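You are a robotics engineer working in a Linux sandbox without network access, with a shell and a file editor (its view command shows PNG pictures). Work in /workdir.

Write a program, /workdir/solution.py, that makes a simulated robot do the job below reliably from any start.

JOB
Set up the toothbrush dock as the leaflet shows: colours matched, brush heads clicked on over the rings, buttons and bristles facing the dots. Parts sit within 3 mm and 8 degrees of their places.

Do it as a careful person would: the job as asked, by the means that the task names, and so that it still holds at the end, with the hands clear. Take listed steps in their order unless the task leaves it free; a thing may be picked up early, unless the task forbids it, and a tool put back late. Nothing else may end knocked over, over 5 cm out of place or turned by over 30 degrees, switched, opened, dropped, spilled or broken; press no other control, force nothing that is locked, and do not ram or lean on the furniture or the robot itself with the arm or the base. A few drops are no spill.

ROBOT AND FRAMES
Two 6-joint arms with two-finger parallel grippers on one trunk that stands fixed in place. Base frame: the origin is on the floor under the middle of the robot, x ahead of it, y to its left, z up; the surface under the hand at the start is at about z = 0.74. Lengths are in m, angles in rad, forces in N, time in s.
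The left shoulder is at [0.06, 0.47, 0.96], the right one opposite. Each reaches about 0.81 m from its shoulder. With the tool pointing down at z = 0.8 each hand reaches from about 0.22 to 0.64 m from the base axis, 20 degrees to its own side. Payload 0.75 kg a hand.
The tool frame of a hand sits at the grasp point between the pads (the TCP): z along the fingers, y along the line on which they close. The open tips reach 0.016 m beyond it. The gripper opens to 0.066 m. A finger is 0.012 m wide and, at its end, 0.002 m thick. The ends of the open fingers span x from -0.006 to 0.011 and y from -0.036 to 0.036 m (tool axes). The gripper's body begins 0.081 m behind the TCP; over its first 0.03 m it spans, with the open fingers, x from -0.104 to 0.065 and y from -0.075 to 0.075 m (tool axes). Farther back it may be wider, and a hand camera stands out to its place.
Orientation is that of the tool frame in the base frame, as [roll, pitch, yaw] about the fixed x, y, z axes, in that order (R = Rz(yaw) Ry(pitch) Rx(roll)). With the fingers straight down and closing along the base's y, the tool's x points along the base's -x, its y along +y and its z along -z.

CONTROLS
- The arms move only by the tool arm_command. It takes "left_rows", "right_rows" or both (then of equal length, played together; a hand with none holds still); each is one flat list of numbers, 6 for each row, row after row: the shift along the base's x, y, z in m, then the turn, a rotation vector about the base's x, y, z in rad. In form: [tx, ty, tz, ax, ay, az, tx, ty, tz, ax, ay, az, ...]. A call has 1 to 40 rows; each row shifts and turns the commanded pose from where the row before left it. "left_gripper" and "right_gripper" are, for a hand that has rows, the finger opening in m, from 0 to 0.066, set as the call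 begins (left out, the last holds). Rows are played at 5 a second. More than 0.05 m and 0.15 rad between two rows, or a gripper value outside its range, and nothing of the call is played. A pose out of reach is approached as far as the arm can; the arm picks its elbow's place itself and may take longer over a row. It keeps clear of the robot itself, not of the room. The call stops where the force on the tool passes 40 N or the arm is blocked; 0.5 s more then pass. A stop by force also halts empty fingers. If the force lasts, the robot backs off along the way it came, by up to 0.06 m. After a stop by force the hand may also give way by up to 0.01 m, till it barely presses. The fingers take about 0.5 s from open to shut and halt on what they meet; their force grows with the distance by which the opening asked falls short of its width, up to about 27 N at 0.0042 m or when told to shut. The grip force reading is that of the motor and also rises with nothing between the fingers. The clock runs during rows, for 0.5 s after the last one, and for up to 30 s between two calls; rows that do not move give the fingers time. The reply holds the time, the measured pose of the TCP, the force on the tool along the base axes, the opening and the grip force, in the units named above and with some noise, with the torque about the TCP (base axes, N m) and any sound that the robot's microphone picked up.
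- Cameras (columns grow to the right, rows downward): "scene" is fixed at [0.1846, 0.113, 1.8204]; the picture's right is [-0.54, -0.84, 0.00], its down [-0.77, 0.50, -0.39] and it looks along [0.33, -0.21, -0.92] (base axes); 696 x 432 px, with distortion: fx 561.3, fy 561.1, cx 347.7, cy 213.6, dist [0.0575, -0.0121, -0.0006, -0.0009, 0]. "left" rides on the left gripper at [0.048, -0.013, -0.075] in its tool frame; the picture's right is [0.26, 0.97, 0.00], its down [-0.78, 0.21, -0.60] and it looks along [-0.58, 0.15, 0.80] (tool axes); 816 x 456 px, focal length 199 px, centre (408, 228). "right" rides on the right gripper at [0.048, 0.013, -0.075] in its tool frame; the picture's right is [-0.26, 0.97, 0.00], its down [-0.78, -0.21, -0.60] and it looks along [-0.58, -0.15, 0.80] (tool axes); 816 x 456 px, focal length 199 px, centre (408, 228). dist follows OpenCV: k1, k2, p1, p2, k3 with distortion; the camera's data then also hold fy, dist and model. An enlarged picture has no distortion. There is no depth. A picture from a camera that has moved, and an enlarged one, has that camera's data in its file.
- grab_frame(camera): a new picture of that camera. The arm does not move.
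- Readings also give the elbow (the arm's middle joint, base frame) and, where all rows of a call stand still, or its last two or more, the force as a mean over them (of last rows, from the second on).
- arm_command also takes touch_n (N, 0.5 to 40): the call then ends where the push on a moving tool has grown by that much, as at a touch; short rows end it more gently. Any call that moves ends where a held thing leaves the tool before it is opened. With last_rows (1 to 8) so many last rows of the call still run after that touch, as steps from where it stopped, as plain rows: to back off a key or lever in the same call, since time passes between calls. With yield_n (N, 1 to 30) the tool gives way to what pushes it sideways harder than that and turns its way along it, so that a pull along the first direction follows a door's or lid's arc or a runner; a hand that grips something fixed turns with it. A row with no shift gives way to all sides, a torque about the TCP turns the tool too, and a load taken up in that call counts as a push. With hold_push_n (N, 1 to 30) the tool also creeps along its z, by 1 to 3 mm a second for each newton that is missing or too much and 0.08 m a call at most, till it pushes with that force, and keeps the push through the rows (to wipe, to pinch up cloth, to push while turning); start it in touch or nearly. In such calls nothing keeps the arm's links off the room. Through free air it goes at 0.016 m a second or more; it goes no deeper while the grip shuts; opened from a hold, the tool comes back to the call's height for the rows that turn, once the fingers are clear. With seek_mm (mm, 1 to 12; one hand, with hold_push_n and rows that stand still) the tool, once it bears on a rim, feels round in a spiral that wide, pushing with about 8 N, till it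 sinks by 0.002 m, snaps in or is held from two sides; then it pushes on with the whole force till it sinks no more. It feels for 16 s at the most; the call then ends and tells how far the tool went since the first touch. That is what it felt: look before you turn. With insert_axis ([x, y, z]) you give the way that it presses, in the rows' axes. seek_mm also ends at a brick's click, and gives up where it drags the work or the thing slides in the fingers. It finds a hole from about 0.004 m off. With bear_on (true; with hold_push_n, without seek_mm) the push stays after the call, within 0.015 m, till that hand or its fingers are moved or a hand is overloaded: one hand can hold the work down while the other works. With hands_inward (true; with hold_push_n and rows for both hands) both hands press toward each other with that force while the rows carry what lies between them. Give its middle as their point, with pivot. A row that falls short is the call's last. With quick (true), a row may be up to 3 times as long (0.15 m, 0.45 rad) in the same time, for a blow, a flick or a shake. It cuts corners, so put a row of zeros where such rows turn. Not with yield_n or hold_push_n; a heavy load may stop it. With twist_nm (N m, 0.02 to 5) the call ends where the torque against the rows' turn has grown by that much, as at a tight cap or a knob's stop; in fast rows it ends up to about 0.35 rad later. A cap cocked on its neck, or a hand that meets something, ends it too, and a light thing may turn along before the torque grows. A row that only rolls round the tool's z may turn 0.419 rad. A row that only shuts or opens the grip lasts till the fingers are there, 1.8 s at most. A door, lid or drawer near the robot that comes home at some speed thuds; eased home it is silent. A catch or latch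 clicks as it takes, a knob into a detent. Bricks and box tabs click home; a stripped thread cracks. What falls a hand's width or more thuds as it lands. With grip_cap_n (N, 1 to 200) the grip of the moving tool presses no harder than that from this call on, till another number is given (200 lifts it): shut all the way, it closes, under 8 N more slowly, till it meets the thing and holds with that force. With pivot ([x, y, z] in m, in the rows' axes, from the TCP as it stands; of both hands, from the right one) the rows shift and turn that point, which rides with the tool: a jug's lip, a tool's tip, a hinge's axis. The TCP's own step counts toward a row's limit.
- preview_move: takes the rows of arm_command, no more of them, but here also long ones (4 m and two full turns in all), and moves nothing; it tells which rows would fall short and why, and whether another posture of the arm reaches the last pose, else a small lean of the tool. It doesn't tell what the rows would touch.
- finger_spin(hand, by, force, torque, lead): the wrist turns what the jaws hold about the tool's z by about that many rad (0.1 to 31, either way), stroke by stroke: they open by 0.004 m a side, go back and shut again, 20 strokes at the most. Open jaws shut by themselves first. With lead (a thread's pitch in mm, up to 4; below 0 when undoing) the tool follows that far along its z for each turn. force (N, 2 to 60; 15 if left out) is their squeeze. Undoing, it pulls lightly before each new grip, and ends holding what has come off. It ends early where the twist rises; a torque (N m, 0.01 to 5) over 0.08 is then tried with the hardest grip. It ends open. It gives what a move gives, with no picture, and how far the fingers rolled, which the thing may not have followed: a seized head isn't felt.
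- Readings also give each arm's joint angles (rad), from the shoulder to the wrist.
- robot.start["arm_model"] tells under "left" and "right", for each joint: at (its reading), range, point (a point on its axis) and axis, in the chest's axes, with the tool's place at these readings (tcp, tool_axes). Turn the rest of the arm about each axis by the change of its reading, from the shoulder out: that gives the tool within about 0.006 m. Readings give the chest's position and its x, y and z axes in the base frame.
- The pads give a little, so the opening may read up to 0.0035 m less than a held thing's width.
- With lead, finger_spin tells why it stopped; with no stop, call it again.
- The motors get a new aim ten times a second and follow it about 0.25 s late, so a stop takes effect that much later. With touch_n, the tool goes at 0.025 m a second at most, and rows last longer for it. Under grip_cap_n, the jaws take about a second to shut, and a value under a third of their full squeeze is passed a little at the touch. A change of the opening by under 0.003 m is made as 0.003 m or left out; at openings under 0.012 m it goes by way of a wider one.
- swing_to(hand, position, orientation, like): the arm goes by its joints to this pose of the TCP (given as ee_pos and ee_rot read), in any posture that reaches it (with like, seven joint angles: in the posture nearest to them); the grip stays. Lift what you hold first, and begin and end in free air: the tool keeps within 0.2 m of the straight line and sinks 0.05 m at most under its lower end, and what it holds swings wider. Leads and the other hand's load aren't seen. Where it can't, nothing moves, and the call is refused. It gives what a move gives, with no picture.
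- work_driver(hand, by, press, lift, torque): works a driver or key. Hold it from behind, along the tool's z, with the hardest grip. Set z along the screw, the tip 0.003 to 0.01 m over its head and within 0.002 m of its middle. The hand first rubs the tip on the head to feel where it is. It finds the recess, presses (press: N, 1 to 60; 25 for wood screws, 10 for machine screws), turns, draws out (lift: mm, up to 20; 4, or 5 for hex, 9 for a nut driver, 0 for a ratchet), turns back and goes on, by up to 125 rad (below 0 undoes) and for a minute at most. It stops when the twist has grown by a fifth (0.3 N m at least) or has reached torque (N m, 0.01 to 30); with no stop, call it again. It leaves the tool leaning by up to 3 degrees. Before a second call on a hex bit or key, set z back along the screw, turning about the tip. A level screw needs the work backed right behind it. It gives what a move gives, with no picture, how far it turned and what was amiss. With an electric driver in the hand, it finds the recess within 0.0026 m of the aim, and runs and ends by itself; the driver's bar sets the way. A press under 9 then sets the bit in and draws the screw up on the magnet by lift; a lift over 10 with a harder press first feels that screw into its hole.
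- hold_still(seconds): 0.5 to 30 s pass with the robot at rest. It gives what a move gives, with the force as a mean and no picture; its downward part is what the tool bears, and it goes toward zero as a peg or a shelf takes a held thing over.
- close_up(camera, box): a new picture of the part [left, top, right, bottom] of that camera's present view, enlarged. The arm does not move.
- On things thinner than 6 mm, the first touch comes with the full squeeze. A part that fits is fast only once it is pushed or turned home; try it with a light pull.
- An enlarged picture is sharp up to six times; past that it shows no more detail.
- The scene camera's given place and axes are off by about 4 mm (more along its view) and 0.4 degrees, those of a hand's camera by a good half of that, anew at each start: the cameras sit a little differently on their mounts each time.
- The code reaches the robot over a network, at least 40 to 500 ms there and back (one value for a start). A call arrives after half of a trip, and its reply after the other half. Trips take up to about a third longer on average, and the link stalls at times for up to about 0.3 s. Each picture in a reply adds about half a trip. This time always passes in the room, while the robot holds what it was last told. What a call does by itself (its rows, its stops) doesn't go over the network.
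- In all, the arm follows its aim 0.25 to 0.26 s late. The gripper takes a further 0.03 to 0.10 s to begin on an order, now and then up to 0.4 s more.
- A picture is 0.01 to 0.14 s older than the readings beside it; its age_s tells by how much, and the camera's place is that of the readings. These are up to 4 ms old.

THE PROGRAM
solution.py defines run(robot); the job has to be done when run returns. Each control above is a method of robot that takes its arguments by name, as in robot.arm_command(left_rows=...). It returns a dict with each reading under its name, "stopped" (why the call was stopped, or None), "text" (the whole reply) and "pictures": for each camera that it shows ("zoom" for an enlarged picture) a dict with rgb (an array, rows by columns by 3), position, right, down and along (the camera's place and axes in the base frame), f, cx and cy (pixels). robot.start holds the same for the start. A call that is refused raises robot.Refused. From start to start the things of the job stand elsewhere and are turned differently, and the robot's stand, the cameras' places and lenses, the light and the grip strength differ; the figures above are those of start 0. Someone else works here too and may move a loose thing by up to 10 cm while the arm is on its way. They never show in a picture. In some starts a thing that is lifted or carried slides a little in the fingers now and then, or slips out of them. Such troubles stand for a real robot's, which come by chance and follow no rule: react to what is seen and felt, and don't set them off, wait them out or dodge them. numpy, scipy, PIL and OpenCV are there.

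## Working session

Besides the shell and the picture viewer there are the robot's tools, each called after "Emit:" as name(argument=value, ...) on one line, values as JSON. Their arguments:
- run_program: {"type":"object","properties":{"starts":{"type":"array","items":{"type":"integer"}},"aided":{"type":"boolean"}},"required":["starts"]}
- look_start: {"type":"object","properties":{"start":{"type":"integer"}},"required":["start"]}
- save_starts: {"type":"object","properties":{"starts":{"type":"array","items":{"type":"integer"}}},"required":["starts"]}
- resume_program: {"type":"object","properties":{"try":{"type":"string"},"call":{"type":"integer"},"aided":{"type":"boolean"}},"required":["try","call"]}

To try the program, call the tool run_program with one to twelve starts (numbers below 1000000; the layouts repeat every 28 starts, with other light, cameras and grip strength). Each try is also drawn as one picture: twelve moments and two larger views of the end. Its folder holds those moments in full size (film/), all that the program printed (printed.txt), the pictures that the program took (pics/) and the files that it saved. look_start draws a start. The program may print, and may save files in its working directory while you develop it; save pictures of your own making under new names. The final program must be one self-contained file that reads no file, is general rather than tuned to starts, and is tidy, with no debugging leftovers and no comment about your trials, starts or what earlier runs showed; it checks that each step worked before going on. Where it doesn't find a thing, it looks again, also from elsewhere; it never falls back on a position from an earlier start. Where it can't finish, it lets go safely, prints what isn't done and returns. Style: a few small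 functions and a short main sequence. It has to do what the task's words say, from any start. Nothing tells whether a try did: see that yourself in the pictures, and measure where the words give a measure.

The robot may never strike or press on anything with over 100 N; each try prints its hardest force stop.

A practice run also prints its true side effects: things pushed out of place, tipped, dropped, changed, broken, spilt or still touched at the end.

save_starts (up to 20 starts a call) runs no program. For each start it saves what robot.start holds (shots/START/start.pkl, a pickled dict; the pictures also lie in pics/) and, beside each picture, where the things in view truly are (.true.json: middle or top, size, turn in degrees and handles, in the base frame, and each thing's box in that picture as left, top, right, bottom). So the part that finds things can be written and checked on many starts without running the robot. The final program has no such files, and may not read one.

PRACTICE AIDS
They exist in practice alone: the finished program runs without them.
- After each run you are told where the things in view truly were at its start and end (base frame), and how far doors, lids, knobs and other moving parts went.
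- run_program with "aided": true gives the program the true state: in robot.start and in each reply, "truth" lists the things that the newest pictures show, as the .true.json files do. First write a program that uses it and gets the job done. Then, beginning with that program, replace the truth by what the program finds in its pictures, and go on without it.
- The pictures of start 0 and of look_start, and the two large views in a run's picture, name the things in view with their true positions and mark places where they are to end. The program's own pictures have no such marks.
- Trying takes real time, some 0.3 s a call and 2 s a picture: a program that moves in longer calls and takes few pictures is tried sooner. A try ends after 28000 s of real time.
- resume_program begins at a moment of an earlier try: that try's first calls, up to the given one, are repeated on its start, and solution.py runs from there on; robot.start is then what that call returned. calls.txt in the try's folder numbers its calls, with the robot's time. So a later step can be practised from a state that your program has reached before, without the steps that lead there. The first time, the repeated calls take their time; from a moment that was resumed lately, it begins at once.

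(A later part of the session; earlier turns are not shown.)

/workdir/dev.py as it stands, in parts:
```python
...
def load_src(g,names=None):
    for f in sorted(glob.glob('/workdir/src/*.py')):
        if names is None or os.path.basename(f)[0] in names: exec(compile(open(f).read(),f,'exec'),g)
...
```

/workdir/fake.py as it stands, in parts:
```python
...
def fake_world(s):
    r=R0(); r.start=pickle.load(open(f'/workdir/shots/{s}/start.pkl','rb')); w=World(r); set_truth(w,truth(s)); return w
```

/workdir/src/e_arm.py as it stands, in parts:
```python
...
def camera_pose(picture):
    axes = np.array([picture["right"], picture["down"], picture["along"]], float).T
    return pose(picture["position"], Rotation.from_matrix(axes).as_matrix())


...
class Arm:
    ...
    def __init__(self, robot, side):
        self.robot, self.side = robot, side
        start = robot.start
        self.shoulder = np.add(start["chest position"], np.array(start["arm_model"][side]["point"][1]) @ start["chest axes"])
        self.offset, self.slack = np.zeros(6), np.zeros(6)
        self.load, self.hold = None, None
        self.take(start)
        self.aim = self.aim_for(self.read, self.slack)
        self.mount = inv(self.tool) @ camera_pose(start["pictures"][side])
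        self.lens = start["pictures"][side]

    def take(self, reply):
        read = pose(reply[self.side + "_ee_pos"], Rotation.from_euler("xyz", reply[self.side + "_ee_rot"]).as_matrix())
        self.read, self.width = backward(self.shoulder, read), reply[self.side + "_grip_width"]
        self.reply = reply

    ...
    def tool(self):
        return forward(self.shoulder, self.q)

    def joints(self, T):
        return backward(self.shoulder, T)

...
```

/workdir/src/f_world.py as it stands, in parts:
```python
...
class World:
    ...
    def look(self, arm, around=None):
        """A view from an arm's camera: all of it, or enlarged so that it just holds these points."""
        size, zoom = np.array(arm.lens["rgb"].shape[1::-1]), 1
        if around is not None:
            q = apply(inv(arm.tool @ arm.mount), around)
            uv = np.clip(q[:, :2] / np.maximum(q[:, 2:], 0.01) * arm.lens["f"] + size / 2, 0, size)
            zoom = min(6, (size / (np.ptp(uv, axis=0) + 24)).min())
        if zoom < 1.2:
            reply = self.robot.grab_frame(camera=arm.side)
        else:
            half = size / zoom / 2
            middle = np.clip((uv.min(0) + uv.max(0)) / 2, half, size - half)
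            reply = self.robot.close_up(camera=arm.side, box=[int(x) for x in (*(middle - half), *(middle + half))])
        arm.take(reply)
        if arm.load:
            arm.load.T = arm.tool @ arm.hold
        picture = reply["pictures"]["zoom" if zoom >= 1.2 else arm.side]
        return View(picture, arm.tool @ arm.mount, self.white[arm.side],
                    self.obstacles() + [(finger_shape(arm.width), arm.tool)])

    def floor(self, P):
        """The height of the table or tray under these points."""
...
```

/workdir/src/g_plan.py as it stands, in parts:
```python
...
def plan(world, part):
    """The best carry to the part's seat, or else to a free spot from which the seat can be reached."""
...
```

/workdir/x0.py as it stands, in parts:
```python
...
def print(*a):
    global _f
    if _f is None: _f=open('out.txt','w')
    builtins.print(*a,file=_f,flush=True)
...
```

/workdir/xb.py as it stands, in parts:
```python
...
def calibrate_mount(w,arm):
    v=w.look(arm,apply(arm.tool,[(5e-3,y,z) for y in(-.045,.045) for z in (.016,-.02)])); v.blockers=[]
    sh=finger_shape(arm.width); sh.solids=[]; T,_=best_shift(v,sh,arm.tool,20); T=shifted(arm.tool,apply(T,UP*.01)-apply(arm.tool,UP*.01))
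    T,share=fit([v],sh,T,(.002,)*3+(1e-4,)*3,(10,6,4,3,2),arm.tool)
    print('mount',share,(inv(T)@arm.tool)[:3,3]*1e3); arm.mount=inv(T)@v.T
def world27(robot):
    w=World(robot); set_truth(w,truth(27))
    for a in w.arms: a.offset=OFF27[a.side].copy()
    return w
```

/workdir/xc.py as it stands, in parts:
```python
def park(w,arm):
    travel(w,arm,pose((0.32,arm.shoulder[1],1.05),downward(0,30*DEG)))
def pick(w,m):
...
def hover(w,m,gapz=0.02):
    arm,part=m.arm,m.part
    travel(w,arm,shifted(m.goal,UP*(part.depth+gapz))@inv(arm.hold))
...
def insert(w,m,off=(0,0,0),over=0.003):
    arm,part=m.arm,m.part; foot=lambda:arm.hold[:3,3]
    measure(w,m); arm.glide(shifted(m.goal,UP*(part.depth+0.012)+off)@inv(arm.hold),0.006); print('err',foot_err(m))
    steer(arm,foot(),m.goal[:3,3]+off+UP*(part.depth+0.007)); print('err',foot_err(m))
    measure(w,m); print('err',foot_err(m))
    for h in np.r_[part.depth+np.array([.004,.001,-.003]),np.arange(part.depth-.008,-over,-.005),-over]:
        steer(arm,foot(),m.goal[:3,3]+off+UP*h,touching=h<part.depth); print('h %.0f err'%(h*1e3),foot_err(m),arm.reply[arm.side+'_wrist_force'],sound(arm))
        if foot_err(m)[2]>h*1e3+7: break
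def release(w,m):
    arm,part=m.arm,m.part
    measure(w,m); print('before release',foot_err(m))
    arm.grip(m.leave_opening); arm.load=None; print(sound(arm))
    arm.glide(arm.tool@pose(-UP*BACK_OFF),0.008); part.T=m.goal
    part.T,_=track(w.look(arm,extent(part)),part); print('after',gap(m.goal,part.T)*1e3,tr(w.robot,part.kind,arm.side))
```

```bash
cd /workdir && cat src/g_plan.py src/h_move.py xa.py xb.py xc.py; echo ------; cat solution.py; echo -----; cat fake.py dev.py truth.py
```

```text
# ---------------------------------------------------------------- planning

LEANS = np.array([-20, 0, 15, 30, 40, 50, 62, 75]) * DEG
TURNS = np.arange(24) * 15 * DEG
BACK_OFF, LIFT, HOVER = 0.045, 0.03, 0.008
NO_WAY, DETOUR = 1e3, 9


def downward(azimuth, lean):
    """Orientation of a tool that points down, leaning toward an azimuth, its camera on the lower side."""
    return about(2, azimuth) @ about(1, -np.asarray(lean)) @ np.diag([-1.0, 1, -1])


def grasps(part):
    """Tool poses in the part's frame (grips x leans x turns), the widths gripped and which turns are allowed."""
    G = np.zeros((len(part.grips), len(LEANS), len(TURNS), 4, 4))
    G[..., :3, :3], G[..., 3, 3] = downward(TURNS, LEANS[:, None]), 1
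    pad = np.array([3.5 * MM, 0, part.pad])
    tips = (np.array([[-1.9, 0, 15.5], [8.1, 0, 15.5]]) * MM - pad) @ G[0, :, 0, 2, :3].T
    for poses, (height, _, _) in zip(G, part.grips):
        poses[..., :3, 3] = np.maximum(height * MM, 0.9 * MM - tips.min(0))[:, None, None] * UP - poses[..., :3, :3] @ pad
    allowed = np.array([np.isin(np.arange(0, 360, 15), turns) for _, _, turns in part.grips])
    return G, np.array([width * MM for _, width, _ in part.grips]), np.repeat(allowed[:, None], len(LEANS), 1)


def strain(arm, tools):
    """A cost that grows as the arm nears the end of its reach, of a joint's range, or a straight wrist."""
    q = backward(arm.shoulder, tools)
    stretch = norm(tools[..., :3, 3] - HAND * tools[..., :3, 2] - arm.shoulder)
    spare = np.minimum(q - JOINT_LOW, JOINT_HIGH - q)[..., [0, 1, 3, 4, 5]].min(-1)
    cost = (np.maximum(stretch - 0.575, 0) / 0.012) ** 2 + (np.maximum(0.45 - spare, 0) / 0.25) ** 2
    return np.where((stretch > 0.598) | (spare < 0.1), NO_WAY, cost + 0.3 * q[..., 3] ** 2)


def spheres(arm, tools, balls):
    """Middles and radii of the balls that ride on these tool poses, with those of the forearm."""
    P = np.einsum("...ij,nj->...ni", tools[..., :3, :3], balls[:, :3]) + tools[..., None, :3, 3]
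    q = backward(arm.shoulder, tools)
    along = (about(2, q[..., 0]) @ about(1, q[..., 1] + q[..., 2] - np.pi / 2))[..., None, :, 0]
    forearm = (tools[..., :3, 3] - HAND * tools[..., :3, 2])[..., None, :] - along * np.array([0.05, 0.1, 0.16, 0.22])[:, None]
    return np.concatenate([P, forearm], -2), np.r_[balls[:, 3], [0.04] * 4]


def clearance(P, radii, obstacles, enough=0.03):
    """The least gap between spheres and (shape, pose) obstacles."""
    least = np.full(P.shape[:-1], enough)
    for shape, T in obstacles:
        B = np.array(shape.blocks)
        low, high = np.c_[B[:, :2] - B[:, 2:4], B[:, 5]].min(0), np.c_[B[:, :2] + B[:, 2:4], B[:, 6]].max(0)
        local = apply(inv(T), P)
        near = (np.abs(local - (low + high) / 2) - (high - low) / 2).max(-1) < enough + radii
        least[near] = np.minimum(least[near], shape.distance(local[near]) - np.broadcast_to(radii, near.shape)[near])
    return least.min(-1)


def rate(world, arm, part, T, lift, quick=False):
    """For each grasp of a part at pose T: the cost of taking or leaving it there, and the best opening."""
    G, widths, _ = grasps(part)
    tools = T @ G
    raised, backed = pose(UP * lift) @ tools, tools @ pose(-UP * BACK_OFF)
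    cost = np.max([strain(arm, x) for x in (tools, raised, backed)], 0)
    cost[np.abs(tools[..., 2, 1]) > 0.15] = NO_WAY
    foot = np.einsum("...ji,...j->...i", G[..., :3, :3], -G[..., :3, 3]) - arm.mount[:3, 3]
    cost += (np.maximum(np.arctan2(foot[..., 0], foot[..., 2]) / DEG - 3, 0) / 5) ** 2
    cost += ((np.arccos(-tools[..., 2, 2]) - 25 * DEG) / (30 * DEG)) ** 2 + 1.5 * (LEANS < 10 * DEG)[:, None]
    opening = np.zeros(cost.shape)
    if quick:
        return cost, opening
    others = world.obstacles(skip=part)
    for i, width in enumerate(widths):
        ok = cost[i] < NO_WAY
        if not ok.any():
            continue
        way_in = np.array([tools[i][ok] @ pose(-UP * d) for d in np.linspace(0, BACK_OFF, 5)])
        way_up = np.array([pose(UP * d) @ tools[i][ok] for d in np.linspace(0, lift, 3)])
        held = clearance(*spheres(arm, way_up, hand_balls(width)), others).min(0)
        openings = np.minimum(width + np.array([20, 13, 8]) * MM, OPEN)
        gaps = []
        for wide in openings:
            P, radii = spheres(arm, way_in, hand_balls(wide))
            gaps.append(np.minimum(clearance(P, radii, others + [(part.shape, T)]).min(0), held))
        room = np.max(gaps, 0)
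        low = (P[0, ..., 2] - radii).min(-1) < world.floor(T[:3, 3]) + 0.3 * MM
        cost[i][ok] += NO_WAY * (low | (room < 1.5 * MM)) + (np.maximum(9 * MM - room, 0) / (3.5 * MM)) ** 2
        cost[i][ok] += (world.unseen(P, radii).max(0) / 0.012) ** 2
        opening[i][ok] = openings[np.argmax(gaps, 0)]
    return cost, opening


def joined(take, leave):
    """The summed costs of all grasps, for each turn that the part makes between the two (turn x grip x lean x turn)."""
    steps = np.arange(len(TURNS))
    return take + np.moveaxis(leave[..., (steps[:, None] + steps) % len(TURNS)], -2, 0)


class Move:
    """The cheapest of some carries by one arm, to the part's seat or to a spot on the way."""

    def __init__(self, arm, part, costs, take, leave, spot=None):
        G, widths, _ = grasps(part)
        turn, grip, lean, at = np.unravel_index(costs.argmin(), costs.shape)
        self.cost, self.arm, self.part, self.spot = costs.min(), arm, part, spot
        self.grasp, self.width, self.turn = G[grip, lean, at], widths[grip], pose(turn=UP * TURNS[turn])
        self.take_opening, self.leave_opening = take[grip, lean, at], leave[grip, lean, (at + turn) % len(TURNS)]

    @property
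    def goal(self):
        return (self.part.goal if self.spot is None else self.spot) @ self.turn


def plan(world, part):
    """The best carry to the part's seat, or else to a free spot from which the seat can be reached."""
    banned, turns = NO_WAY * ~grasps(part)[2], 1 if part.keyed else len(TURNS)
    takes, leaves = {}, {}
    for arm in world.arms:
        cost, opening = rate(world, arm, part, part.T, LIFT)
        takes[arm] = cost + banned, opening
        cost, opening = rate(world, arm, part, shifted(part.goal, UP * 4 * MM), part.depth + HOVER)
        leaves[arm] = cost + banned + push_cost(arm, part), opening

    def by_way_of(spot, quick):
        rests = {arm: rate(world, arm, part, spot, HOVER, quick) for arm in world.arms}
        onward = np.min([joined(leaves[arm][0], rests[arm][0]).min((1, 2, 3)) for arm in world.arms], 0)
        onward = DETOUR + (onward[:, None, None, None] if part.keyed else onward.min())
        return min((Move(arm, part, joined(takes[arm][0], rests[arm][0]) + onward, takes[arm][1], rests[arm][1], spot)
                    for arm in world.arms), key=lambda move: move.cost)

    moves = [Move(arm, part, joined(takes[arm][0], leaves[arm][0])[:turns], takes[arm][1], leaves[arm][1])
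             for arm in world.arms]
    if min(move.cost for move in moves) > DETOUR + 3:
        spots = sorted(world.free_spots(part), key=lambda spot: by_way_of(spot, True).cost)
        moves += [by_way_of(spot, False) for spot in spots[:15:3]]
    return min(moves, key=lambda move: move.cost)


def push_cost(arm, part):
    """A head is pressed on, so the soft joints of the wrist should bear little of that."""
    if part.kind != "head":
        return 0
    tools = part.goal @ grasps(part)[0]
    q = backward(arm.shoulder, tools)
    forearm = (about(2, q[..., 0]) @ about(1, q[..., 1] + q[..., 2] - np.pi / 2))[..., 0]
    torque = np.cross(tools[..., :3, 2], UP)
    return (np.abs((torque * forearm).sum(-1)) / 0.25) ** 2 + (norm(torque) / 0.6) ** 2


# ---------------------------------------------------------------- moving

def travel(world, arm, goal, opening=None):
    """Takes the hand and its load to a pose: up and back as far as needed, across, and down again."""
    balls = hand_balls(max(arm.width, opening or 0))
    if arm.load:
        load = arm.load.shape.balls()
        balls = np.r_[balls, np.c_[apply(arm.hold, load[:, :3]), load[:, 3]]]
    obstacles = world.obstacles(skip=arm.load)

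    def room(path):
        P, radii = spheres(arm, forward(arm.shoulder, path), balls)
        above = (P[..., 2] - radii).min(-1) - TABLE
        return np.min([clearance(P, radii, obstacles), above, 0.03 - world.unseen(P, radii)], 0)

    def ways_out(T):
        """Straight ways from T to places with more room, each with its cost."""
        home = unit((arm.shoulder - T[:3, 3]) * [1, 1, 0])
        for up in (0, 0.03, 0.06, 0.1, 0.14, 0.19):
            for back in (0 * UP, -0.05 * T[:3, 2], 0.05 * home, 0.11 * home):
                shift = UP * up + back
                if not shift.any() or strain(arm, shifted(T, shift)) < NO_WAY:
                    path = np.r_[[arm.joints(T)], arm.line(T, shifted(T, shift), 0.016)]
                    gaps = room(path)
                    yield norm(shift) + 60 * max(min(gaps[0], 0.012) - MM - gaps.min(), 0), path, gaps[-1]

    outs, ins = list(ways_out(arm.tool)), list(ways_out(goal))
    pairs = [(a[0] + b[0] + 20 * max(0.025 - min(a[2], b[2]), 0), a, b) for a in outs for b in ins]
    best, route = np.inf, None
    for bound, a, b in sorted(pairs, key=lambda pair: pair[0]):
        if bound >= best:
            break
        rows = int(np.abs((b[1][-1] - a[1][-1]) / JOINT_STEP).max()) + 2
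        across = np.linspace(a[1][-1], b[1][-1], 2 * rows + 1)
        cost = a[0] + b[0] + 20 * max(0.025 - room(across).min(), 0)
        if cost < best:
            best, route = cost, np.r_[a[1][1:], across[2::2], b[1][-2::-1]]
    arm.follow(route, opening)


def steer(arm, point, target, **options):
    """Shifts the tool so that a point of it comes to the target's height, and most of the way to it sideways."""
    miss = target - apply(arm.tool, point)
    arm.glide(shifted(arm.tool, miss * [0.7, 0.7, 1]), 0.005, **options)


def track(view, thing, reach=8 * MM, spread=(4 * MM,) * 3 + (0.02, 0.02, 0.1)):
    """Finds a thing again near its known pose. Returns the new pose and the share of its edges found."""
    T, shape = thing.T, thing.shape
    middle = apply(T, shape.balls()[:, :3].mean(0))
    pixels = reach * view.f[0] / norm(middle - view.eye)
    start = best_shift(view, shape, T, max(pixels, 4))[0]
    tries = [fit([view], shape, first, spread, (12, 8, 5, 3, 2), T) for first in (start, T)]
    return max(tries, key=lambda found: found[1])


def extent(thing, low=-1, high=1):
    """Points round the piece of a thing between two heights."""
    balls = thing.shape.balls()
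    balls = balls[(balls[:, 2] > low) & (balls[:, 2] < high)]
    return np.concatenate([apply(thing.T, balls[:, :3]) + d * balls[:, 3:] for d in np.r_[np.eye(3), -np.eye(3)]])
import sys; sys.path.insert(0,'/workdir')
from dev import *
from x0 import print,tool_R
import pickle,time
# experiment helpers
OFF27={'right':np.array([2.9,12.4,-12.4,-23.1,23.3,-20.5])*1e-3,'left':np.array([-11.2,6.4,-7.3,42.6,8.9,75.4])*1e-3}
exec(open('/workdir/fake.py').read())
np.set_printoptions(precision=1,suppress=True,linewidth=170)
N=[0]
_track=track
def track(view,thing,*a,**k):
    T,share=_track(view,thing,*a,**k); N[0]+=1
    cv2.imwrite('t%03d.jpg'%N[0],draw(view,[(thing.shape,T)]))
    print('  t%03d'%N[0],thing.name,'share %.2f'%share,gap(thing.T,T)*1e3,'zoom %.1f'%(view.f[0]/199.3))
    return T,share
def sound(arm): return [l for l in arm.reply['text'].split('\n') if not l.startswith(('left','right','time','chest'))]
def tr(robot,name,cam='scene'):
    return [(t['name'],t['centre'],t['yaw'],t['tilt']) for t in robot.grab_frame(camera=cam).get('truth',[]) if name in t['name']]
def calibrate_mount(w,arm):
    v=w.look(arm,apply(arm.tool,[(5e-3,y,z) for y in(-.045,.045) for z in (.016,-.02)])); v.blockers=[]
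    sh=finger_shape(arm.width); sh.solids=[]; T,_=best_shift(v,sh,arm.tool,20); T=shifted(arm.tool,apply(T,UP*.01)-apply(arm.tool,UP*.01))
    T,share=fit([v],sh,T,(.002,)*3+(1e-4,)*3,(10,6,4,3,2),arm.tool)
    print('mount',share,(inv(T)@arm.tool)[:3,3]*1e3); arm.mount=inv(T)@v.T
def world27(robot):
    w=World(robot); set_truth(w,truth(27))
    for a in w.arms: a.offset=OFF27[a.side].copy()
    return w
def park(w,arm):
    travel(w,arm,pose((0.32,arm.shoulder[1],1.05),downward(0,30*DEG)))
def pick(w,m):
    arm,part=m.arm,m.part
    travel(w,arm,part.T@m.grasp@pose(-UP*BACK_OFF),m.take_opening)
    for back in (0.018,0):
        part.T,share=track(w.look(arm,extent(part)),part)
        arm.glide(part.T@m.grasp@pose(-UP*back),0.008)
    for k in range(3):
        if k==0: part.T,share=track(w.look(arm,extent(part)),part,3*MM)
        e=gap(arm.tool,part.T@m.grasp); print('pick err',e*1e3)
        if norm(e[:3])<1.2*MM: break
        arm.glide(shifted(arm.tool,e[:3]*.8),0.005)
    arm.grip(0,part.squeeze); print('width',arm.width,sound(arm))
    arm.load,arm.hold=part,inv(arm.tool)@part.T
    arm.glide(shifted(arm.tool,UP*LIFT),0.006); print('lifted',arm.width,arm.reply[arm.side+'_wrist_force'],sound(arm))
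    inhand(w,arm,w.look(arm,extent_held(arm)))
    print('hold vs plan',gap(inv(m.grasp),arm.hold)*1e3)
def extent_held(arm):
    arm.load.T=arm.tool@arm.hold; return extent(arm.load)
def inhand(w,arm,v):
    T,share=track(v,arm.load,4*MM,(3*MM,)*3+(.05,)*3); arm.load.T=T; arm.hold=inv(arm.tool)@T
def hover(w,m,gapz=0.02):
    arm,part=m.arm,m.part
    travel(w,arm,shifted(m.goal,UP*(part.depth+gapz))@inv(arm.hold))
def measure(w,m):
    arm,part=m.arm,m.part; base=part.base
    pts=np.r_[extent_held(arm),apply(m.goal,np.r_[np.eye(3),-np.eye(3)]*(0.05 if base is w.dock else 0.025))]
    v=w.look(arm,pts); inhand(w,arm,v); base.T,_=track(v,base,6*MM)
def foot_err(m): return gap(m.goal,m.arm.tool@m.arm.hold)*1e3
def insert(w,m,off=(0,0,0),over=0.003):
    arm,part=m.arm,m.part; foot=lambda:arm.hold[:3,3]
    measure(w,m); arm.glide(shifted(m.goal,UP*(part.depth+0.012)+off)@inv(arm.hold),0.006); print('err',foot_err(m))
    steer(arm,foot(),m.goal[:3,3]+off+UP*(part.depth+0.007)); print('err',foot_err(m))
    measure(w,m); print('err',foot_err(m))
    for h in np.r_[part.depth+np.array([.004,.001,-.003]),np.arange(part.depth-.008,-over,-.005),-over]:
        steer(arm,foot(),m.goal[:3,3]+off+UP*h,touching=h<part.depth); print('h %.0f err'%(h*1e3),foot_err(m),arm.reply[arm.side+'_wrist_force'],sound(arm))
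        if foot_err(m)[2]>h*1e3+7: break
def release(w,m):
    arm,part=m.arm,m.part
    measure(w,m); print('before release',foot_err(m))
    arm.grip(m.leave_opening); arm.load=None; print(sound(arm))
    arm.glide(arm.tool@pose(-UP*BACK_OFF),0.008); part.T=m.goal
    part.T,_=track(w.look(arm,extent(part)),part); print('after',gap(m.goal,part.T)*1e3,tr(w.robot,part.kind,arm.side))
------
exec(open('/workdir/xa.py').read()); load_src(globals(),'abcdefgh'); exec(open('/workdir/xb.py').read()); exec(open('/workdir/xc.py').read())
def run(robot):
    w=world27(robot); L,R=w.arms
    for a in w.arms: calibrate_mount(w,a)
    park(w,R)
    for p,off in ((w.steps[0][3],0),(w.steps[0][2],0.002)):
        m=plan(w,p); print(p.name,m.arm.side,m.cost,m.spot,m.width,m.take_opening,m.leave_opening,m.grasp[:3,3]*1e3)
        pick(w,m); hover(w,m); insert(w,m,np.array([off,0,0])); release(w,m)
    park(w,L)
    p=w.steps[1][3]
    m=plan(w,p); print(p.name,m.arm.side,m.cost,m.spot,m.width,m.take_opening,m.leave_opening,m.grasp[:3,3]*1e3)
    pick(w,m); hover(w,m); insert(w,m,np.zeros(3),0.002); release(w,m)
-----
from truth import truth
class R0: pass
def set_truth(w,things):
    heads=sorted([t for t in things if t['name']=='brush head'],key=lambda t:-t['centre'][1])
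    def P(t,h):
        if t['tilt']>45: return pose(t['centre'],about(2,t['yaw']*DEG)@about(1,np.pi/2))@pose((0,0,-h/2))
        T=upright([*t['centre'][:2],t['foot_top_z'][0]],t['yaw']*DEG); return T
    for t in things:
        n=t['name']
        if n=='toothbrush dock': w.dock.T=P(t,0)
        for p in w.parts:
            if p.name in (n.replace('toothbrush ','').replace('marker ',''),n.split()[-1]): p.T=P(t,max(t['size']))
    for p,t in zip(w.steps[2],heads): p.T=P(t,0)@pose((0,.002,0))
    H=w.steps[0]; w.trays[0].T=upright([*np.mean([h.T[:2,3] for h in H],0),TABLE],yaw_of(H[0].T))@pose((0,-.04,0))
    H=w.steps[2]; w.trays[1].T=upright([*np.mean([h.T[:2,3] for h in H],0),TABLE],yaw_of(H[0].T))@pose((0,-.005,0))
def fake_world(s):
    r=R0(); r.start=pickle.load(open(f'/workdir/shots/{s}/start.pkl','rb')); w=World(r); set_truth(w,truth(s)); return w
import sys,glob,pickle,json,os
def load_src(g,names=None):
    for f in sorted(glob.glob('/workdir/src/*.py')):
        if names is None or os.path.basename(f)[0] in names: exec(compile(open(f).read(),f,'exec'),g)
def draw(view,items,scale=1,reach=None):
    import cv2,numpy as np
    im=cv2.resize(np.clip(view.rgb,0,255).astype(np.uint8)[:,:,::-1],None,fx=scale,fy=scale,interpolation=cv2.INTER_CUBIC)
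    for sh,T in items:
        k,P,uv,n=view.outline(sh,T)
        if len(P)==0: continue
        m,ok=view.seek_edges(k,uv,n,reach or 2)
        for u,mm,o in zip(uv,m,ok):
            col=(0,255,0) if o and abs(mm)<1 else (0,0,255)
            cv2.circle(im,tuple(((u+.5)*scale*16-8).astype(int)),12,col,-1,cv2.LINE_AA,4)
    return im
def cam_pose(p):
    import numpy as np
    R=np.array([p['right'],p['down'],p['along']]).T
    u,_,vt=np.linalg.svd(R); T=np.eye(4);T[:3,:3]=u@vt;T[:3,3]=p['position'];return T
import json,pickle
def truth(s):
    out={}
    for c in ('scene','left','right'):
        for x in json.load(open(f'/workdir/shots/{s}/pics/000_{c}.true.json'))['things']:
            out[(x['name'],tuple(x['centre']))]=x
    return list(out.values())
```

```bash
cd /workdir && python3 - <<'E'
import re
p='src/e_arm.py'; s=open(p).read()
s=s.replace("""        self.mount = inv(self.tool) @ camera_pose(start["pictures"][side])
""","""        self.mount = self.given_mount = inv(self.tool) @ camera_pose(start["pictures"][side])
""")
open(p,'w').write(s)
p='src/f_world.py'; s=open(p).read()
s=s.replace("""        arm.take(reply)
        if arm.load:
            arm.load.T = arm.tool @ arm.hold
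        picture = reply["pictures"]["zoom" if zoom >= 1.2 else arm.side]
""","""        picture = reply["pictures"]["zoom" if zoom >= 1.2 else arm.side]
        arm.read = arm.joints(camera_pose(picture) @ inv(arm.given_mount))
        if arm.load:
            arm.load.T = arm.tool @ arm.hold
""")
open(p,'w').write(s)
E
cat x0.py; cat shots/27/pics/000_left.json; python3 -c "
import pickle;s=pickle.load(open('shots/27/start.pkl','rb'));print({k:v for k,v in s.items() if k not in('pictures','arm_model','text')}); print({k:v for k,v in s['pictures']['left'].items() if k!='rgb'})"
```

```text
import numpy as np, cv2, pickle, time
from scipy.spatial.transform import Rotation as Rot
np.set_printoptions(precision=4,suppress=True,linewidth=150)
def tool_R(az,tilt,roll=0):
    return (Rot.from_euler('z',az)*Rot.from_euler('y',-tilt)*Rot.from_matrix(np.diag([-1.,1,-1]))*Rot.from_euler('z',roll)).as_matrix()
import builtins
_f=None
def print(*a):
    global _f
    if _f is None: _f=open('out.txt','w')
    builtins.print(*a,file=_f,flush=True)
class X:
    def __init__(s,robot):
        s.r=robot; s.last=robot.start; s.log=[]
        s.cmd={h:s.pose(h) for h in ('left','right')}
    def pose(s,h):
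        return np.array(s.last[h+'_ee_pos']),Rot.from_euler('xyz',s.last[h+'_ee_rot']).as_matrix()
    def go(s,h,p,R=None,grip=None,step=0.03,turn=0.12,still=0,**kw):
        p0,R0=s.cmd[h]; R=R0 if R is None else R; p=np.array(p,float)
        rv=Rot.from_matrix(R@R0.T).as_rotvec()
        n=int(max(1,np.ceil(np.linalg.norm(p-p0)/step),np.ceil(np.linalg.norm(rv)/turn)))
        rows=list(np.r_[p-p0,rv]/n)*n+[0.]*6*still
        a={h+'_rows':[float(x) for x in rows]}
        if grip is not None: a[h+'_gripper']=grip
        t=time.time()
        s.last=s.r.arm_command(**a,**kw); s.cmd[h]=(p,R)
        q,Q=s.pose(h)
        print(h,'to',p,'err mm',(q-p)*1e3,'deg',np.degrees(Rot.from_matrix(Q@R.T).as_rotvec()),'F',s.last[h+'_wrist_force'],s.last['stopped'],'real %.1f'%(time.time()-t),list(s.last.get('pictures',{})))
        s.log.append(('go',h,p,R,s.last))
        return s.last
    def pic(s,name,cam,box=None):
        t=time.time()
        r=s.r.grab_frame(camera=cam) if box is None else s.r.close_up(camera=cam,box=[int(b) for b in box])
        p=r['pictures'][cam if box is None else 'zoom']
        cv2.imwrite(name+'.png',p['rgb'][:,:,::-1]); s.log.append(('pic',name,cam,p,{k:v for k,v in s.last.items() if k!='pictures'},r.get('truth')))
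        return p
    def zoom_at(s,name,cam,P,k):
        p=s.pic(name+'_w',cam)
        d=np.array(P)-p['position']; u=p['f']*d@p['right']/(d@p['along'])+p['cx']; v=p['f']*d@p['down']/(d@p['along'])+p['cy']
        H,W=p['rgb'].shape[:2]
        u=np.clip(u,W/2/k,W-W/2/k); v=np.clip(v,H/2/k,H-H/2/k)
        return s.pic(name,cam,[u-W/2/k,v-H/2/k,u+W/2/k,v+H/2/k])
    def save(s): pickle.dump(s.log,open('log.pkl','wb'))
{"position": [0.303, 0.033, 1.0613], "right": [-0.254, 0.9671, 0.0136], "down": [0.7807, 0.1967, 0.5931], "along": [0.5709, 0.1612, -0.805], "f": 199.3, "cx": 408.0, "cy": 228.0, "age_s": 0.051}{'stopped': None, 'time_s': 0.0, 'left_ee_pos': [0.3507, 0.0462, 0.986], 'left_ee_rot': [3.129, -0.009, 3.14], 'left_wrist_force': [0.7, 0.2, -0.1], 'left_wrist_torque': [0.03, -0.02, -0.01], 'left_grip_width': 0.066, 'left_gripper_force': 0.0, 'left_joint angles': [0.969, 0.593, 0.0, 0.944, 0.0, 1.62, 0.967], 'left_elbow': [0.1831, 0.2909, 1.1761], 'right_ee_pos': [0.4211, -0.2985, 1.0097], 'right_ee_rot': [-3.138, -0.009, -3.14], 'right_wrist_force': [1.0, -0.7, -0.7], 'right_wrist_torque': [-0.01, 0.03, 0.01], 'right_grip_width': 0.066, 'right_gripper_force': 0.2, 'right_joint angles': [0.443, 0.152, 0.0, 1.546, 0.0, 1.454, 0.442], 'right_elbow': [0.1539, -0.4249, 1.2481], 'chest position': [0.0001, 0.0001, 0.9598], 'chest axes': [[1.0, -0.0002, 0.0], [0.0002, 1.0, 0.0], [0.0, 0.0, 1.0]]}
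{'position': array([0.303 , 0.033 , 1.0613]), 'right': array([-0.254 ,  0.9671,  0.0136]), 'down': array([0.7807, 0.1967, 0.5931]), 'along': array([ 0.5709,  0.1612, -0.805 ]), 'f': 199.3, 'cx': 408.0, 'cy': 228.0, 'age_s': 0.051}
```

Emit:
run_program(starts=[27], aided=true)

```text
start 27: the program ran to its end; ended at 129 s after 88 calls; force stops 0; side effects: none; picture: runs/018_start27/film.png
truly, at the start (base frame, m): toothbrush dock middle [0.424, -0.041, 0.761], turned -137.0 degrees; teal toothbrush handle middle [0.429, 0.311, 0.82], turned -78.0 degrees; teal marker ring middle [0.556, -0.453, 0.749], turned -153.0 degrees; pink toothbrush handle middle [0.52, 0.217, 0.82], turned -78.0 degrees; pink marker ring middle [0.416, -0.5, 0.744], turned 35.0 degrees; blue toothbrush handle middle [0.451, 0.203, 0.82], turned -78.0 degrees; blue marker ring middle [0.48, -0.237, 0.744], turned 98.0 degrees; yellow toothbrush handle middle [0.498, 0.325, 0.82], turned -78.0 degrees; yellow marker ring middle [0.434, -0.336, 0.749], turned 130.0 degrees; rinse beaker middle [0.634, -0.192, 0.781], turned 41.0 degrees; sand timer middle [0.427, 0.254, 0.785], turned 30.0 degrees; brush head middle [0.468, -0.299, 0.785], turned -90.0 degrees; brush head middle [0.468, -0.343, 0.785], turned -90.0 degrees; brush head middle [0.468, -0.387, 0.785], turned -90.0 degrees; brush head middle [0.468, -0.431, 0.785], turned -90.0 degrees; brush head tray middle [0.465, -0.365, 0.749], turned -90.0 degrees
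truly, at the end (base frame, m): toothbrush dock middle [0.424, -0.041, 0.761], turned -137.0 degrees; teal toothbrush handle middle [0.429, 0.311, 0.82], turned -78.0 degrees; teal marker ring middle [0.556, -0.453, 0.749], turned -153.0 degrees; pink toothbrush handle middle [0.52, 0.217, 0.82], turned -78.0 degrees; pink marker ring middle [0.416, -0.5, 0.744], turned 35.0 degrees; blue toothbrush handle middle [0.427, -0.047, 0.837], turned -138.0 degrees; blue marker ring middle [0.48, -0.237, 0.744], turned 98.0 degrees; yellow toothbrush handle middle [0.394, -0.077, 0.837], turned -137.0 degrees; yellow marker ring middle [0.395, -0.077, 0.891], turned 180.0 degrees; rinse beaker middle [0.634, -0.192, 0.781], turned 41.0 degrees; sand timer middle [0.427, 0.254, 0.785], turned 30.0 degrees; brush head middle [0.468, -0.299, 0.785], turned -90.0 degrees; brush head middle [0.468, -0.343, 0.785], turned -90.0 degrees; brush head middle [0.468, -0.387, 0.785], turned -90.0 degrees; brush head middle [0.468, -0.431, 0.785], turned -90.0 degrees; brush head tray middle [0.465, -0.365, 0.749], turned -90.0 degrees
```

```bash
cd /workdir && cat runs/018_start27/out.txt; ls runs/018_start27
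```

```text
mount 0.7867647058823529 [-0.6 -0.6 -1.8]
mount 0.8955223880597015 [ 0.5 -0.2 -0.6]
yellow handle left 2.565574099627378 None 0.026000000000000002 0.046 0.046 [  0.    0.  112.9]
  t001 yellow handle share 0.89 [ 1.4  1.7  0.6  0.1 -6.  -1.4] zoom 2.4
  t002 yellow handle share 0.83 [ 0.   0.1 -0.2 -1.  -0.  -7.5] zoom 2.0
  t003 yellow handle share 0.84 [-0.1 -0.  -0.2 -0.4  1.1  0.3] zoom 1.8
pick err [ 0.6 -0.4  1.8 -8.2 -2.7 -3. ]
pick err [ 0.2 -0.3  1.6 -7.3 -4.7  0.1]
pick err [-1.   0.2 -1.  -7.5 -4.7 -0.2]
width 0.0254 []
lifted 0.0254 [-0.4, 0.1, -4.8] []
  t004 yellow handle share 0.87 [ -0.    0.1   0.5 -15.5  -3.5   9.9] zoom 1.8
hold vs plan [ -0.3  -1.8  -0.1  14.3   3.1 -15.9]
  t005 yellow handle share 0.88 [ 0.1 -0.1 -0.1  0.2  0.5 -2.1] zoom 1.4
  t006 dock share 0.89 [-0.7  0.5  2.1 -0.4  0.4  0.3] zoom 1.4
err [-0.1  0.7 31.5  3.2  0.8  3. ]
err [-0.5  0.1 26.   3.2  0.9  0.4]
  t007 yellow handle share 0.87 [ 0.1  0.2  0.   1.4 -0.9  3.8] zoom 1.4
  t008 dock share 0.86 [-0.2 -0.  -0.2  0.1 -0.2 -0.3] zoom 1.4
err [-0.6 -0.2 26.2  5.7 -0.3  4.7]
h 24 err [-0.3  0.3 23.7  4.7  0.4  2.2] [0.0, -0.9, 0.0] []
h 21 err [-0.5  0.5 19.6  7.3  2.1  2.5] [-0.7, 1.0, 0.0] []
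h 17 err [ 0.1 -0.6 18.8  4.   1.1  1.3] [-0.2, -0.6, 1.0] []
h 12 err [ 1.1 -0.8 13.8  4.  -1.5 -0.2] [0.6, -1.5, 1.0] []
h 7 err [ 1.2 -0.2  7.5  3.8 -4.1  1.9] [0.9, -2.3, 0.8] []
h 2 err [ 1.  -0.1  2.8  1.6 -6.3  4.2] [1.4, -3.7, 2.0] []
h -3 err [  1.5  -0.5  -1.1  -3.2 -11.4   3.4] [0.4, -0.8, 4.1] []
  t009 yellow handle share 0.89 [ 0.4  0.2  0.1  2.  -3.8  5.4] zoom 1.4
  t010 dock share 0.82 [ 0.2 -0.1 -0.1 -0.1  0.1  0.4] zoom 1.4
before release [  1.4  -0.7  -0.9  -0.  -16.1  10.4]
[]
  t011 yellow handle share 0.87 [ 1.6 -0.9 -1.  -1.6 -4.4 12.6] zoom 2.4
after [ 1.6 -0.9 -1.  -1.6 -4.4 12.6] [('teal toothbrush handle', [0.429, 0.311, 0.82], -78.0, 0), ('pink toothbrush handle', [0.52, 0.217, 0.82], -78.0, 0), ('blue toothbrush handle', [0.451, 0.203, 0.82], -78.0, 0), ('yellow toothbrush handle', [0.394, -0.077, 0.837], -137.0, 0)]
blue handle left 2.2368412698128735 None 0.026000000000000002 0.046 0.034 [  0.    0.  112.9]
  t012 blue handle share 0.85 [ 2.1  0.7  0.6 -0.5 -6.9 -0. ] zoom 2.5
  t013 blue handle share 0.87 [ 0.   0.3  0.1  1.8 -0.8  2.1] zoom 2.1
  t014 blue handle share 0.83 [-0.6 -0.4 -0.1 -2.8  2.9 -5.8] zoom 1.7
pick err [-1.1  0.4  0.8 -3.   4.2 -5.3]
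pick err [-0.3 -0.7  2.2 -3.1  1.2 -9.2]
pick err [ -0.    0.    0.5  -1.6   3.  -15.3]
width 0.0251 []
lifted 0.0251 [0.2, 0.7, -3.7] []
  t015 blue handle share 0.83 [ 0.3 -0.7  0.3 -1.   1.3 -2. ] zoom 1.8
hold vs plan [ 0.4  0.2 -0.3  7.4  7.  12.3]
  t016 blue handle share 0.84 [ 0.3 -0.  -0.2  2.   1.2  6.9] zoom 1.4
  t017 dock share 0.79 [ 0.2  0.3  0.3 -1.2 -0.4 -0.7] zoom 1.4
err [-0.3  0.4 30.6  4.1  8.2 -1.6]
err [ 2.3 -1.5 28.   4.2  5.5 -0.6]
  t018 blue handle share 0.82 [-0.  -0.   0.  -0.4 -0.4 -2. ] zoom 1.4
  t019 dock share 0.75 [ 0.3 -0.1 -0.2 -0.3 -0.8 -0.3] zoom 1.4
err [ 1.8 -1.8 28.6  4.4  5.9 -2.6]
h 24 err [ 1.9  2.5 20.3  8.7 10.4 -4.6] [-0.1, -1.3, 0.0] []
h 21 err [ 2.4  0.2 22.3  8.6  4.8 -2.3] [-4.2, 5.3, -0.7] []
h 17 err [ 2.3 -0.1 17.2  9.9  3.8 -3.8] [0.4, -1.4, 1.3] []
h 12 err [ 0.7 -0.4 11.9  7.1  3.4 -3.7] [0.2, -1.6, 1.4] []
h 7 err [ 0.7 -0.6  7.8  8.4  5.1 -4.9] [0.6, -1.6, 0.5] []
h 2 err [ 0.6 -0.5  2.4  8.3  5.2 -5.4] [0.7, -0.5, 0.9] []
h -3 err [ 0.9 -0.7 -1.6  7.   3.9 -8. ] [-0.7, -0.7, 5.2] []
  t020 blue handle share 0.80 [ 0.3 -0.1  0.1 -1.7 -3.3  1.5] zoom 1.4
  t021 dock share 0.76 [-0.3 -0.3 -0.2  1.   1.4  0.3] zoom 1.4
before release [ 1.  -1.  -1.   6.  -0.9 -5.5]
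[]
  t022 blue handle share 0.84 [ 1.5 -0.7 -0.5 -3.7 -5.5 -4. ] zoom 2.4
after [ 1.5 -0.7 -0.5 -3.7 -5.5 -4. ] [('teal toothbrush handle', [0.429, 0.311, 0.82], -78.0, 0), ('pink toothbrush handle', [0.52, 0.217, 0.82], -78.0, 0), ('blue toothbrush handle', [0.427, -0.047, 0.837], -138.0, 0), ('yellow toothbrush handle', [0.394, -0.077, 0.837], -137.0, 0), ('handle tray', [0.435, 0.256, 0.748], -78.0, 0)]
yellow ring right 2.581810304106359 None 0.0175 0.037500000000000006 0.037500000000000006 [-0.2 -0.2 18. ]
  t023 yellow ring share 0.97 [-1.5 -1.8  0.1  0.3  8.2 -5. ] zoom 6.0
  t024 yellow ring share 0.99 [-0.  -0.1 -0.6  0.6  1.6 -5.6] zoom 6.0
  t025 yellow ring share 0.94 [-0.1 -0.2 -0.3 -0.3  0.4 -3.6] zoom 6.0
pick err [ 0.6  0.3  0.1 -1.2 -1.9 -5.3]
width 0.0161 []
lifted 0.0161 [-0.9, -0.1, -4.2] []
  t026 yellow ring share 0.87 [ 1.  -1.1  0.6 -0.6 -1.4  0. ] zoom 6.0
hold vs plan [-0.6 -0.  -0.5  0.8 -2.6 -3.8]
  t027 yellow ring share 0.96 [ 0.2  0.2 -0.3  3.9 -7.4  0. ] zoom 3.7
  t028 yellow handle share 0.70 [ -1.   -1.   -2.7  -0.4   5.7 -16.8] zoom 3.7
err [ 0.9  0.1 35.2  3.9  0.6  3.5]
err [-0.1 -0.9 29.4  2.7  2.2  1.9]
  t029 yellow ring share 0.96 [ 0.  -0.   0.  -2.4  2.3  0. ] zoom 4.1
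  t030 yellow handle share 0.74 [ 0.2  0.   0.2  0.7 -1.1  1.8] zoom 4.1
err [ 0.8 -1.2 28.7  0.6  4.7  1.3]
h 27 err [ 0.  -0.2 26.4 -1.   6.3  0.2] [1.7, 0.4, 1.2] []
h 24 err [ 0.3  0.  24.4 -0.3  5.6  0.4] [0.7, 0.9, 1.6] []
h 20 err [-0.5 -1.1 20.2 -0.3  5.7  0.7] [0.9, 0.1, 1.4] []
h 15 err [-0.8 -0.2 15.7 -0.2  5.7  0.9] [1.1, -0.7, 1.1] []
h 10 err [-0.7  0.2 11.  -0.2  5.8  1.2] [0.8, 0.3, 2.0] []
h 5 err [-0.8 -0.   5.3 -0.1  5.9  1.6] [0.7, 1.0, 1.3] []
h 0 err [ 0.1 -0.1  0.9  0.6  5.3  3.9] [0.6, 1.3, 2.1] []
h -2 err [0.6 0.5 0.5 3.9 1.6 4. ] [0.4, 1.6, 6.0] []
  t031 yellow ring share 0.95 [-0.   0.1 -0.   2.4 19.6 -0.1] zoom 4.4
  t032 yellow handle share 0.64 [  0.4   0.4   0.    1.9   6.1 -33.7] zoom 4.4
before release [ 0.3  0.1 -0.   4.8 15.7 37.6]
[]
  t033 yellow ring share 0.52 [-1.4 -0.4  1.2 -1.3 -0.6 -1.2] zoom 6.0
after [-1.4 -0.4  1.2 -1.3 -0.6 -1.2] [('teal marker ring', [0.556, -0.453, 0.749], -153.0, 0), ('pink marker ring', [0.416, -0.5, 0.744], 35.0, 0), ('blue marker ring', [0.48, -0.237, 0.744], 98.0, 0), ('yellow marker ring', [0.395, -0.077, 0.891], 180.0, 0)]
calls.txt
film
film.png
out.txt
pics
printed.txt
solution.py
t001.jpg
t002.jpg
t003.jpg
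t004.jpg
t005.jpg
t006.jpg
t007.jpg
t008.jpg
t009.jpg
t010.jpg
t011.jpg
t012.jpg
t013.jpg
t014.jpg
t015.jpg
t016.jpg
t017.jpg
t018.jpg
t019.jpg
t020.jpg
t021.jpg
t022.jpg
t023.jpg
t024.jpg
t025.jpg
t026.jpg
t027.jpg
t028.jpg
t029.jpg
t030.jpg
t031.jpg
t032.jpg
t033.jpg
```

View /workdir/runs/018_start27/film.png

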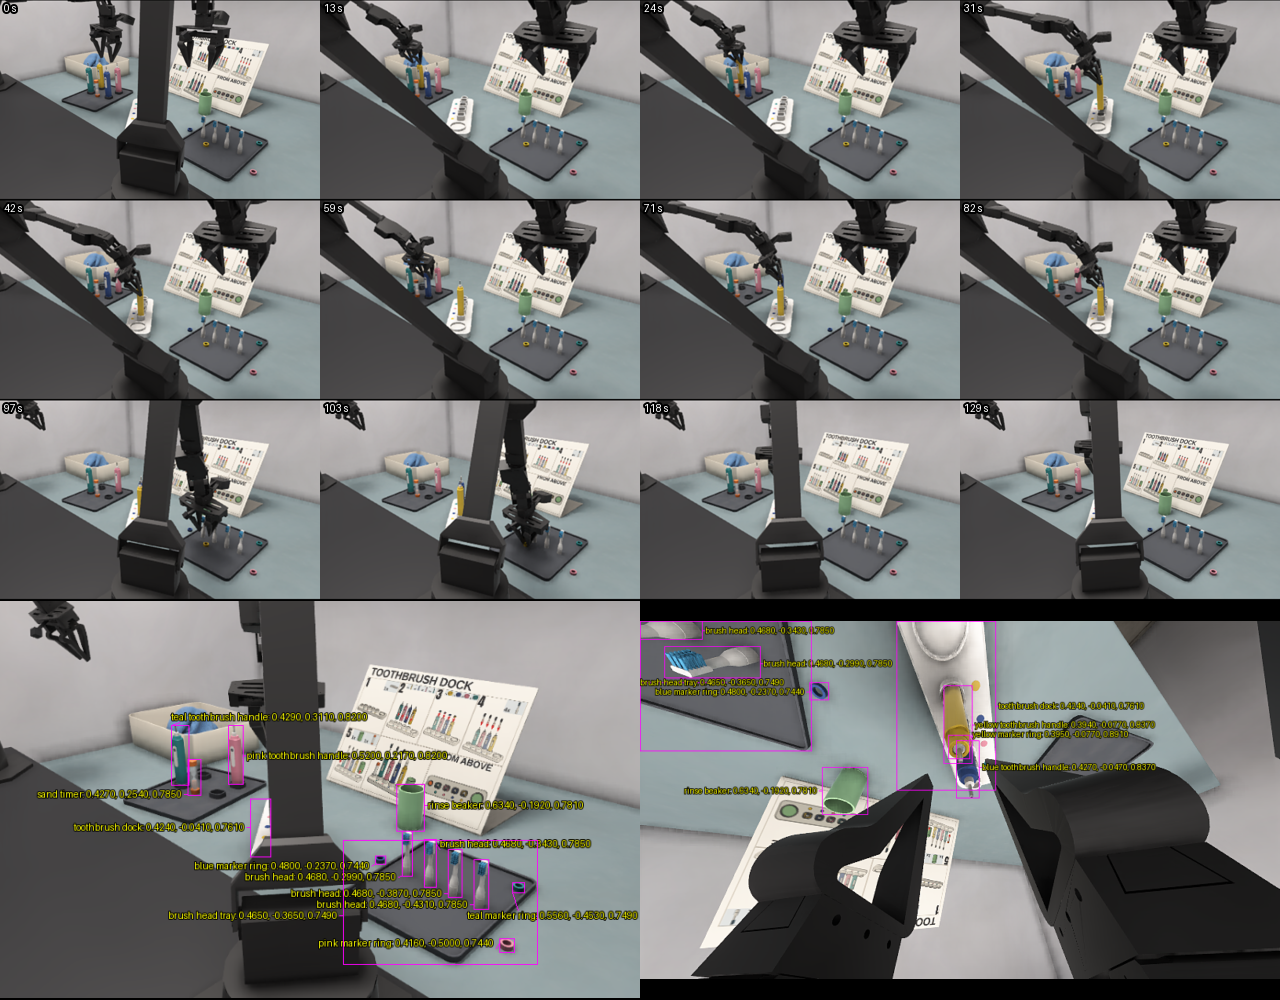

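```bash
cd /workdir && tail -3 runs/018_start27/calls.txt | cut -c1-200; cat >> xb.py <<'E'
class Counted:
    def __init__(s,robot,n=0): s._r,s.n=robot,n; s.start=robot.start; s.Refused=robot.Refused
    def __getattr__(s,k):
        f=getattr(s._r,k)
        def g(**a): s.n+=1; return f(**a)
        return g
def checkpoint(w,tag=''):
    r=w.robot; st={'things':[(t.T,getattr(t,'seated',0)) for t in [w.dock]+w.trays+w.parts],'white':w.white,
      'arms':[{k:(v if k!='load' else v and v.name) for k,v in a.__dict__.items() if k not in('robot',)} for a in w.arms],'n':r.n}
    for a in st['arms']: a['reply']={k:v for k,v in a['reply'].items() if k!='pictures'}
    pickle.dump(st,open('ck%03d.pkl'%r.n,'wb')); print('== checkpoint',r.n,tag)
def restore(robot,run,n):
    import glob as G
    st=pickle.load(open(G.glob(f'/workdir/runs/{run}_*/ck{n:03d}.pkl')[0],'rb')); w=fake_world(27); w.robot=Counted(robot,n); w.white=st['white']
    for t,(T,s) in zip([w.dock]+w.trays+w.parts,st['things']): t.T,t.seated=T,s
    for a,d in zip(w.arms,st['arms']):
        a.__dict__.update(d); a.robot=w.robot; a.load=next((p for p in w.parts if p.name==d['load']),None)
    return w
def planned(w,p):
    m=plan(w,p); print('>>',p.name,m.arm.side,'%.1f'%m.cost,m.spot is not None and m.spot[:3,3]*1e3,m.width,m.take_opening,m.leave_opening,m.grasp[:3,3]*1e3,'lean %.0f'%(np.arccos(-m.grasp[2,2])/DEG))
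    for a in w.arms:
        if a is not m.arm and abs(a.tool[1,3]-a.shoulder[1])>0.03: park(w,a)
    return m
E
cat > solution.py <<'E'
exec(open('/workdir/xa.py').read()); load_src(globals(),'abcdefgh'); exec(open('/workdir/xb.py').read()); exec(open('/workdir/xc.py').read())
def run(robot):
    w=world27(Counted(robot)); L,R=w.arms
    for a in w.arms: calibrate_mount(w,a)
    for step in w.steps[:2]:
        for p in step:
            m=planned(w,p)
            pick(w,m); hover(w,m); insert(w,m,np.zeros(3),0.002); release(w,m); checkpoint(w,p.name)
    m=planned(w,w.steps[2][0]); pick(w,m); checkpoint(w); hover(w,m); checkpoint(w)
E
```

```text
86 127.6 s arm_command
87 127.9 s close_up
88 128.3 s grab_frame
```

Emit:
run_program(starts=[27], aided=true)

```text
start 27: the program ran to its end; ended at 347 s after 238 calls; force stops 0; side effects: tb head1 is still touched; tb head1 does not stay where it was left; picture: runs/019_start27/film.png
truly, at the start (base frame, m): toothbrush dock middle [0.424, -0.041, 0.761], turned -137.0 degrees; teal toothbrush handle middle [0.429, 0.311, 0.82], turned -78.0 degrees; teal marker ring middle [0.556, -0.453, 0.749], turned -153.0 degrees; pink toothbrush handle middle [0.52, 0.217, 0.82], turned -78.0 degrees; pink marker ring middle [0.416, -0.5, 0.744], turned 35.0 degrees; blue toothbrush handle middle [0.451, 0.203, 0.82], turned -78.0 degrees; blue marker ring middle [0.48, -0.237, 0.744], turned 98.0 degrees; yellow toothbrush handle middle [0.498, 0.325, 0.82], turned -78.0 degrees; yellow marker ring middle [0.434, -0.336, 0.749], turned 130.0 degrees; rinse beaker middle [0.634, -0.192, 0.781], turned 41.0 degrees; sand timer middle [0.427, 0.254, 0.785], turned 30.0 degrees; brush head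 middle [0.468, -0.299, 0.785], turned -90.0 degrees; brush head middle [0.468, -0.343, 0.785], turned -90.0 degrees; brush head middle [0.468, -0.387, 0.785], turned -90.0 degrees; brush head middle [0.468, -0.431, 0.785], turned -90.0 degrees; brush head tray middle [0.465, -0.365, 0.749], turned -90.0 degrees
truly, at the end (base frame, m): toothbrush dock middle [0.424, -0.041, 0.761], turned -137.0 degrees; teal toothbrush handle middle [0.491, 0.013, 0.837], turned -138.0 degrees; teal marker ring middle [0.492, 0.013, 0.891], turned -14.0 degrees; pink toothbrush handle middle [0.459, -0.017, 0.837], turned -138.0 degrees; pink marker ring middle [0.46, -0.017, 0.895], turned -19.0 degrees; blue toothbrush handle middle [0.427, -0.047, 0.837], turned -138.0 degrees; blue marker ring middle [0.427, -0.047, 0.891], turned -152.0 degrees; yellow toothbrush handle middle [0.394, -0.077, 0.837], turned -138.0 degrees; yellow marker ring middle [0.395, -0.077, 0.891], turned 105.0 degrees; rinse beaker middle [0.634, -0.192, 0.781], turned 41.0 degrees; sand timer middle [0.427, 0.254, 0.785], turned 30.0 degrees; brush head middle [0.414, -0.211, 0.818], turned 121.0 degrees; brush head middle [0.469, -0.343, 0.785], turned -90.0 degrees; brush head middle [0.468, -0.387, 0.785], turned -90.0 degrees; brush head middle [0.468, -0.431, 0.785], turned -90.0 degrees; brush head tray middle [0.466, -0.365, 0.749], turned -90.0 degrees
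```

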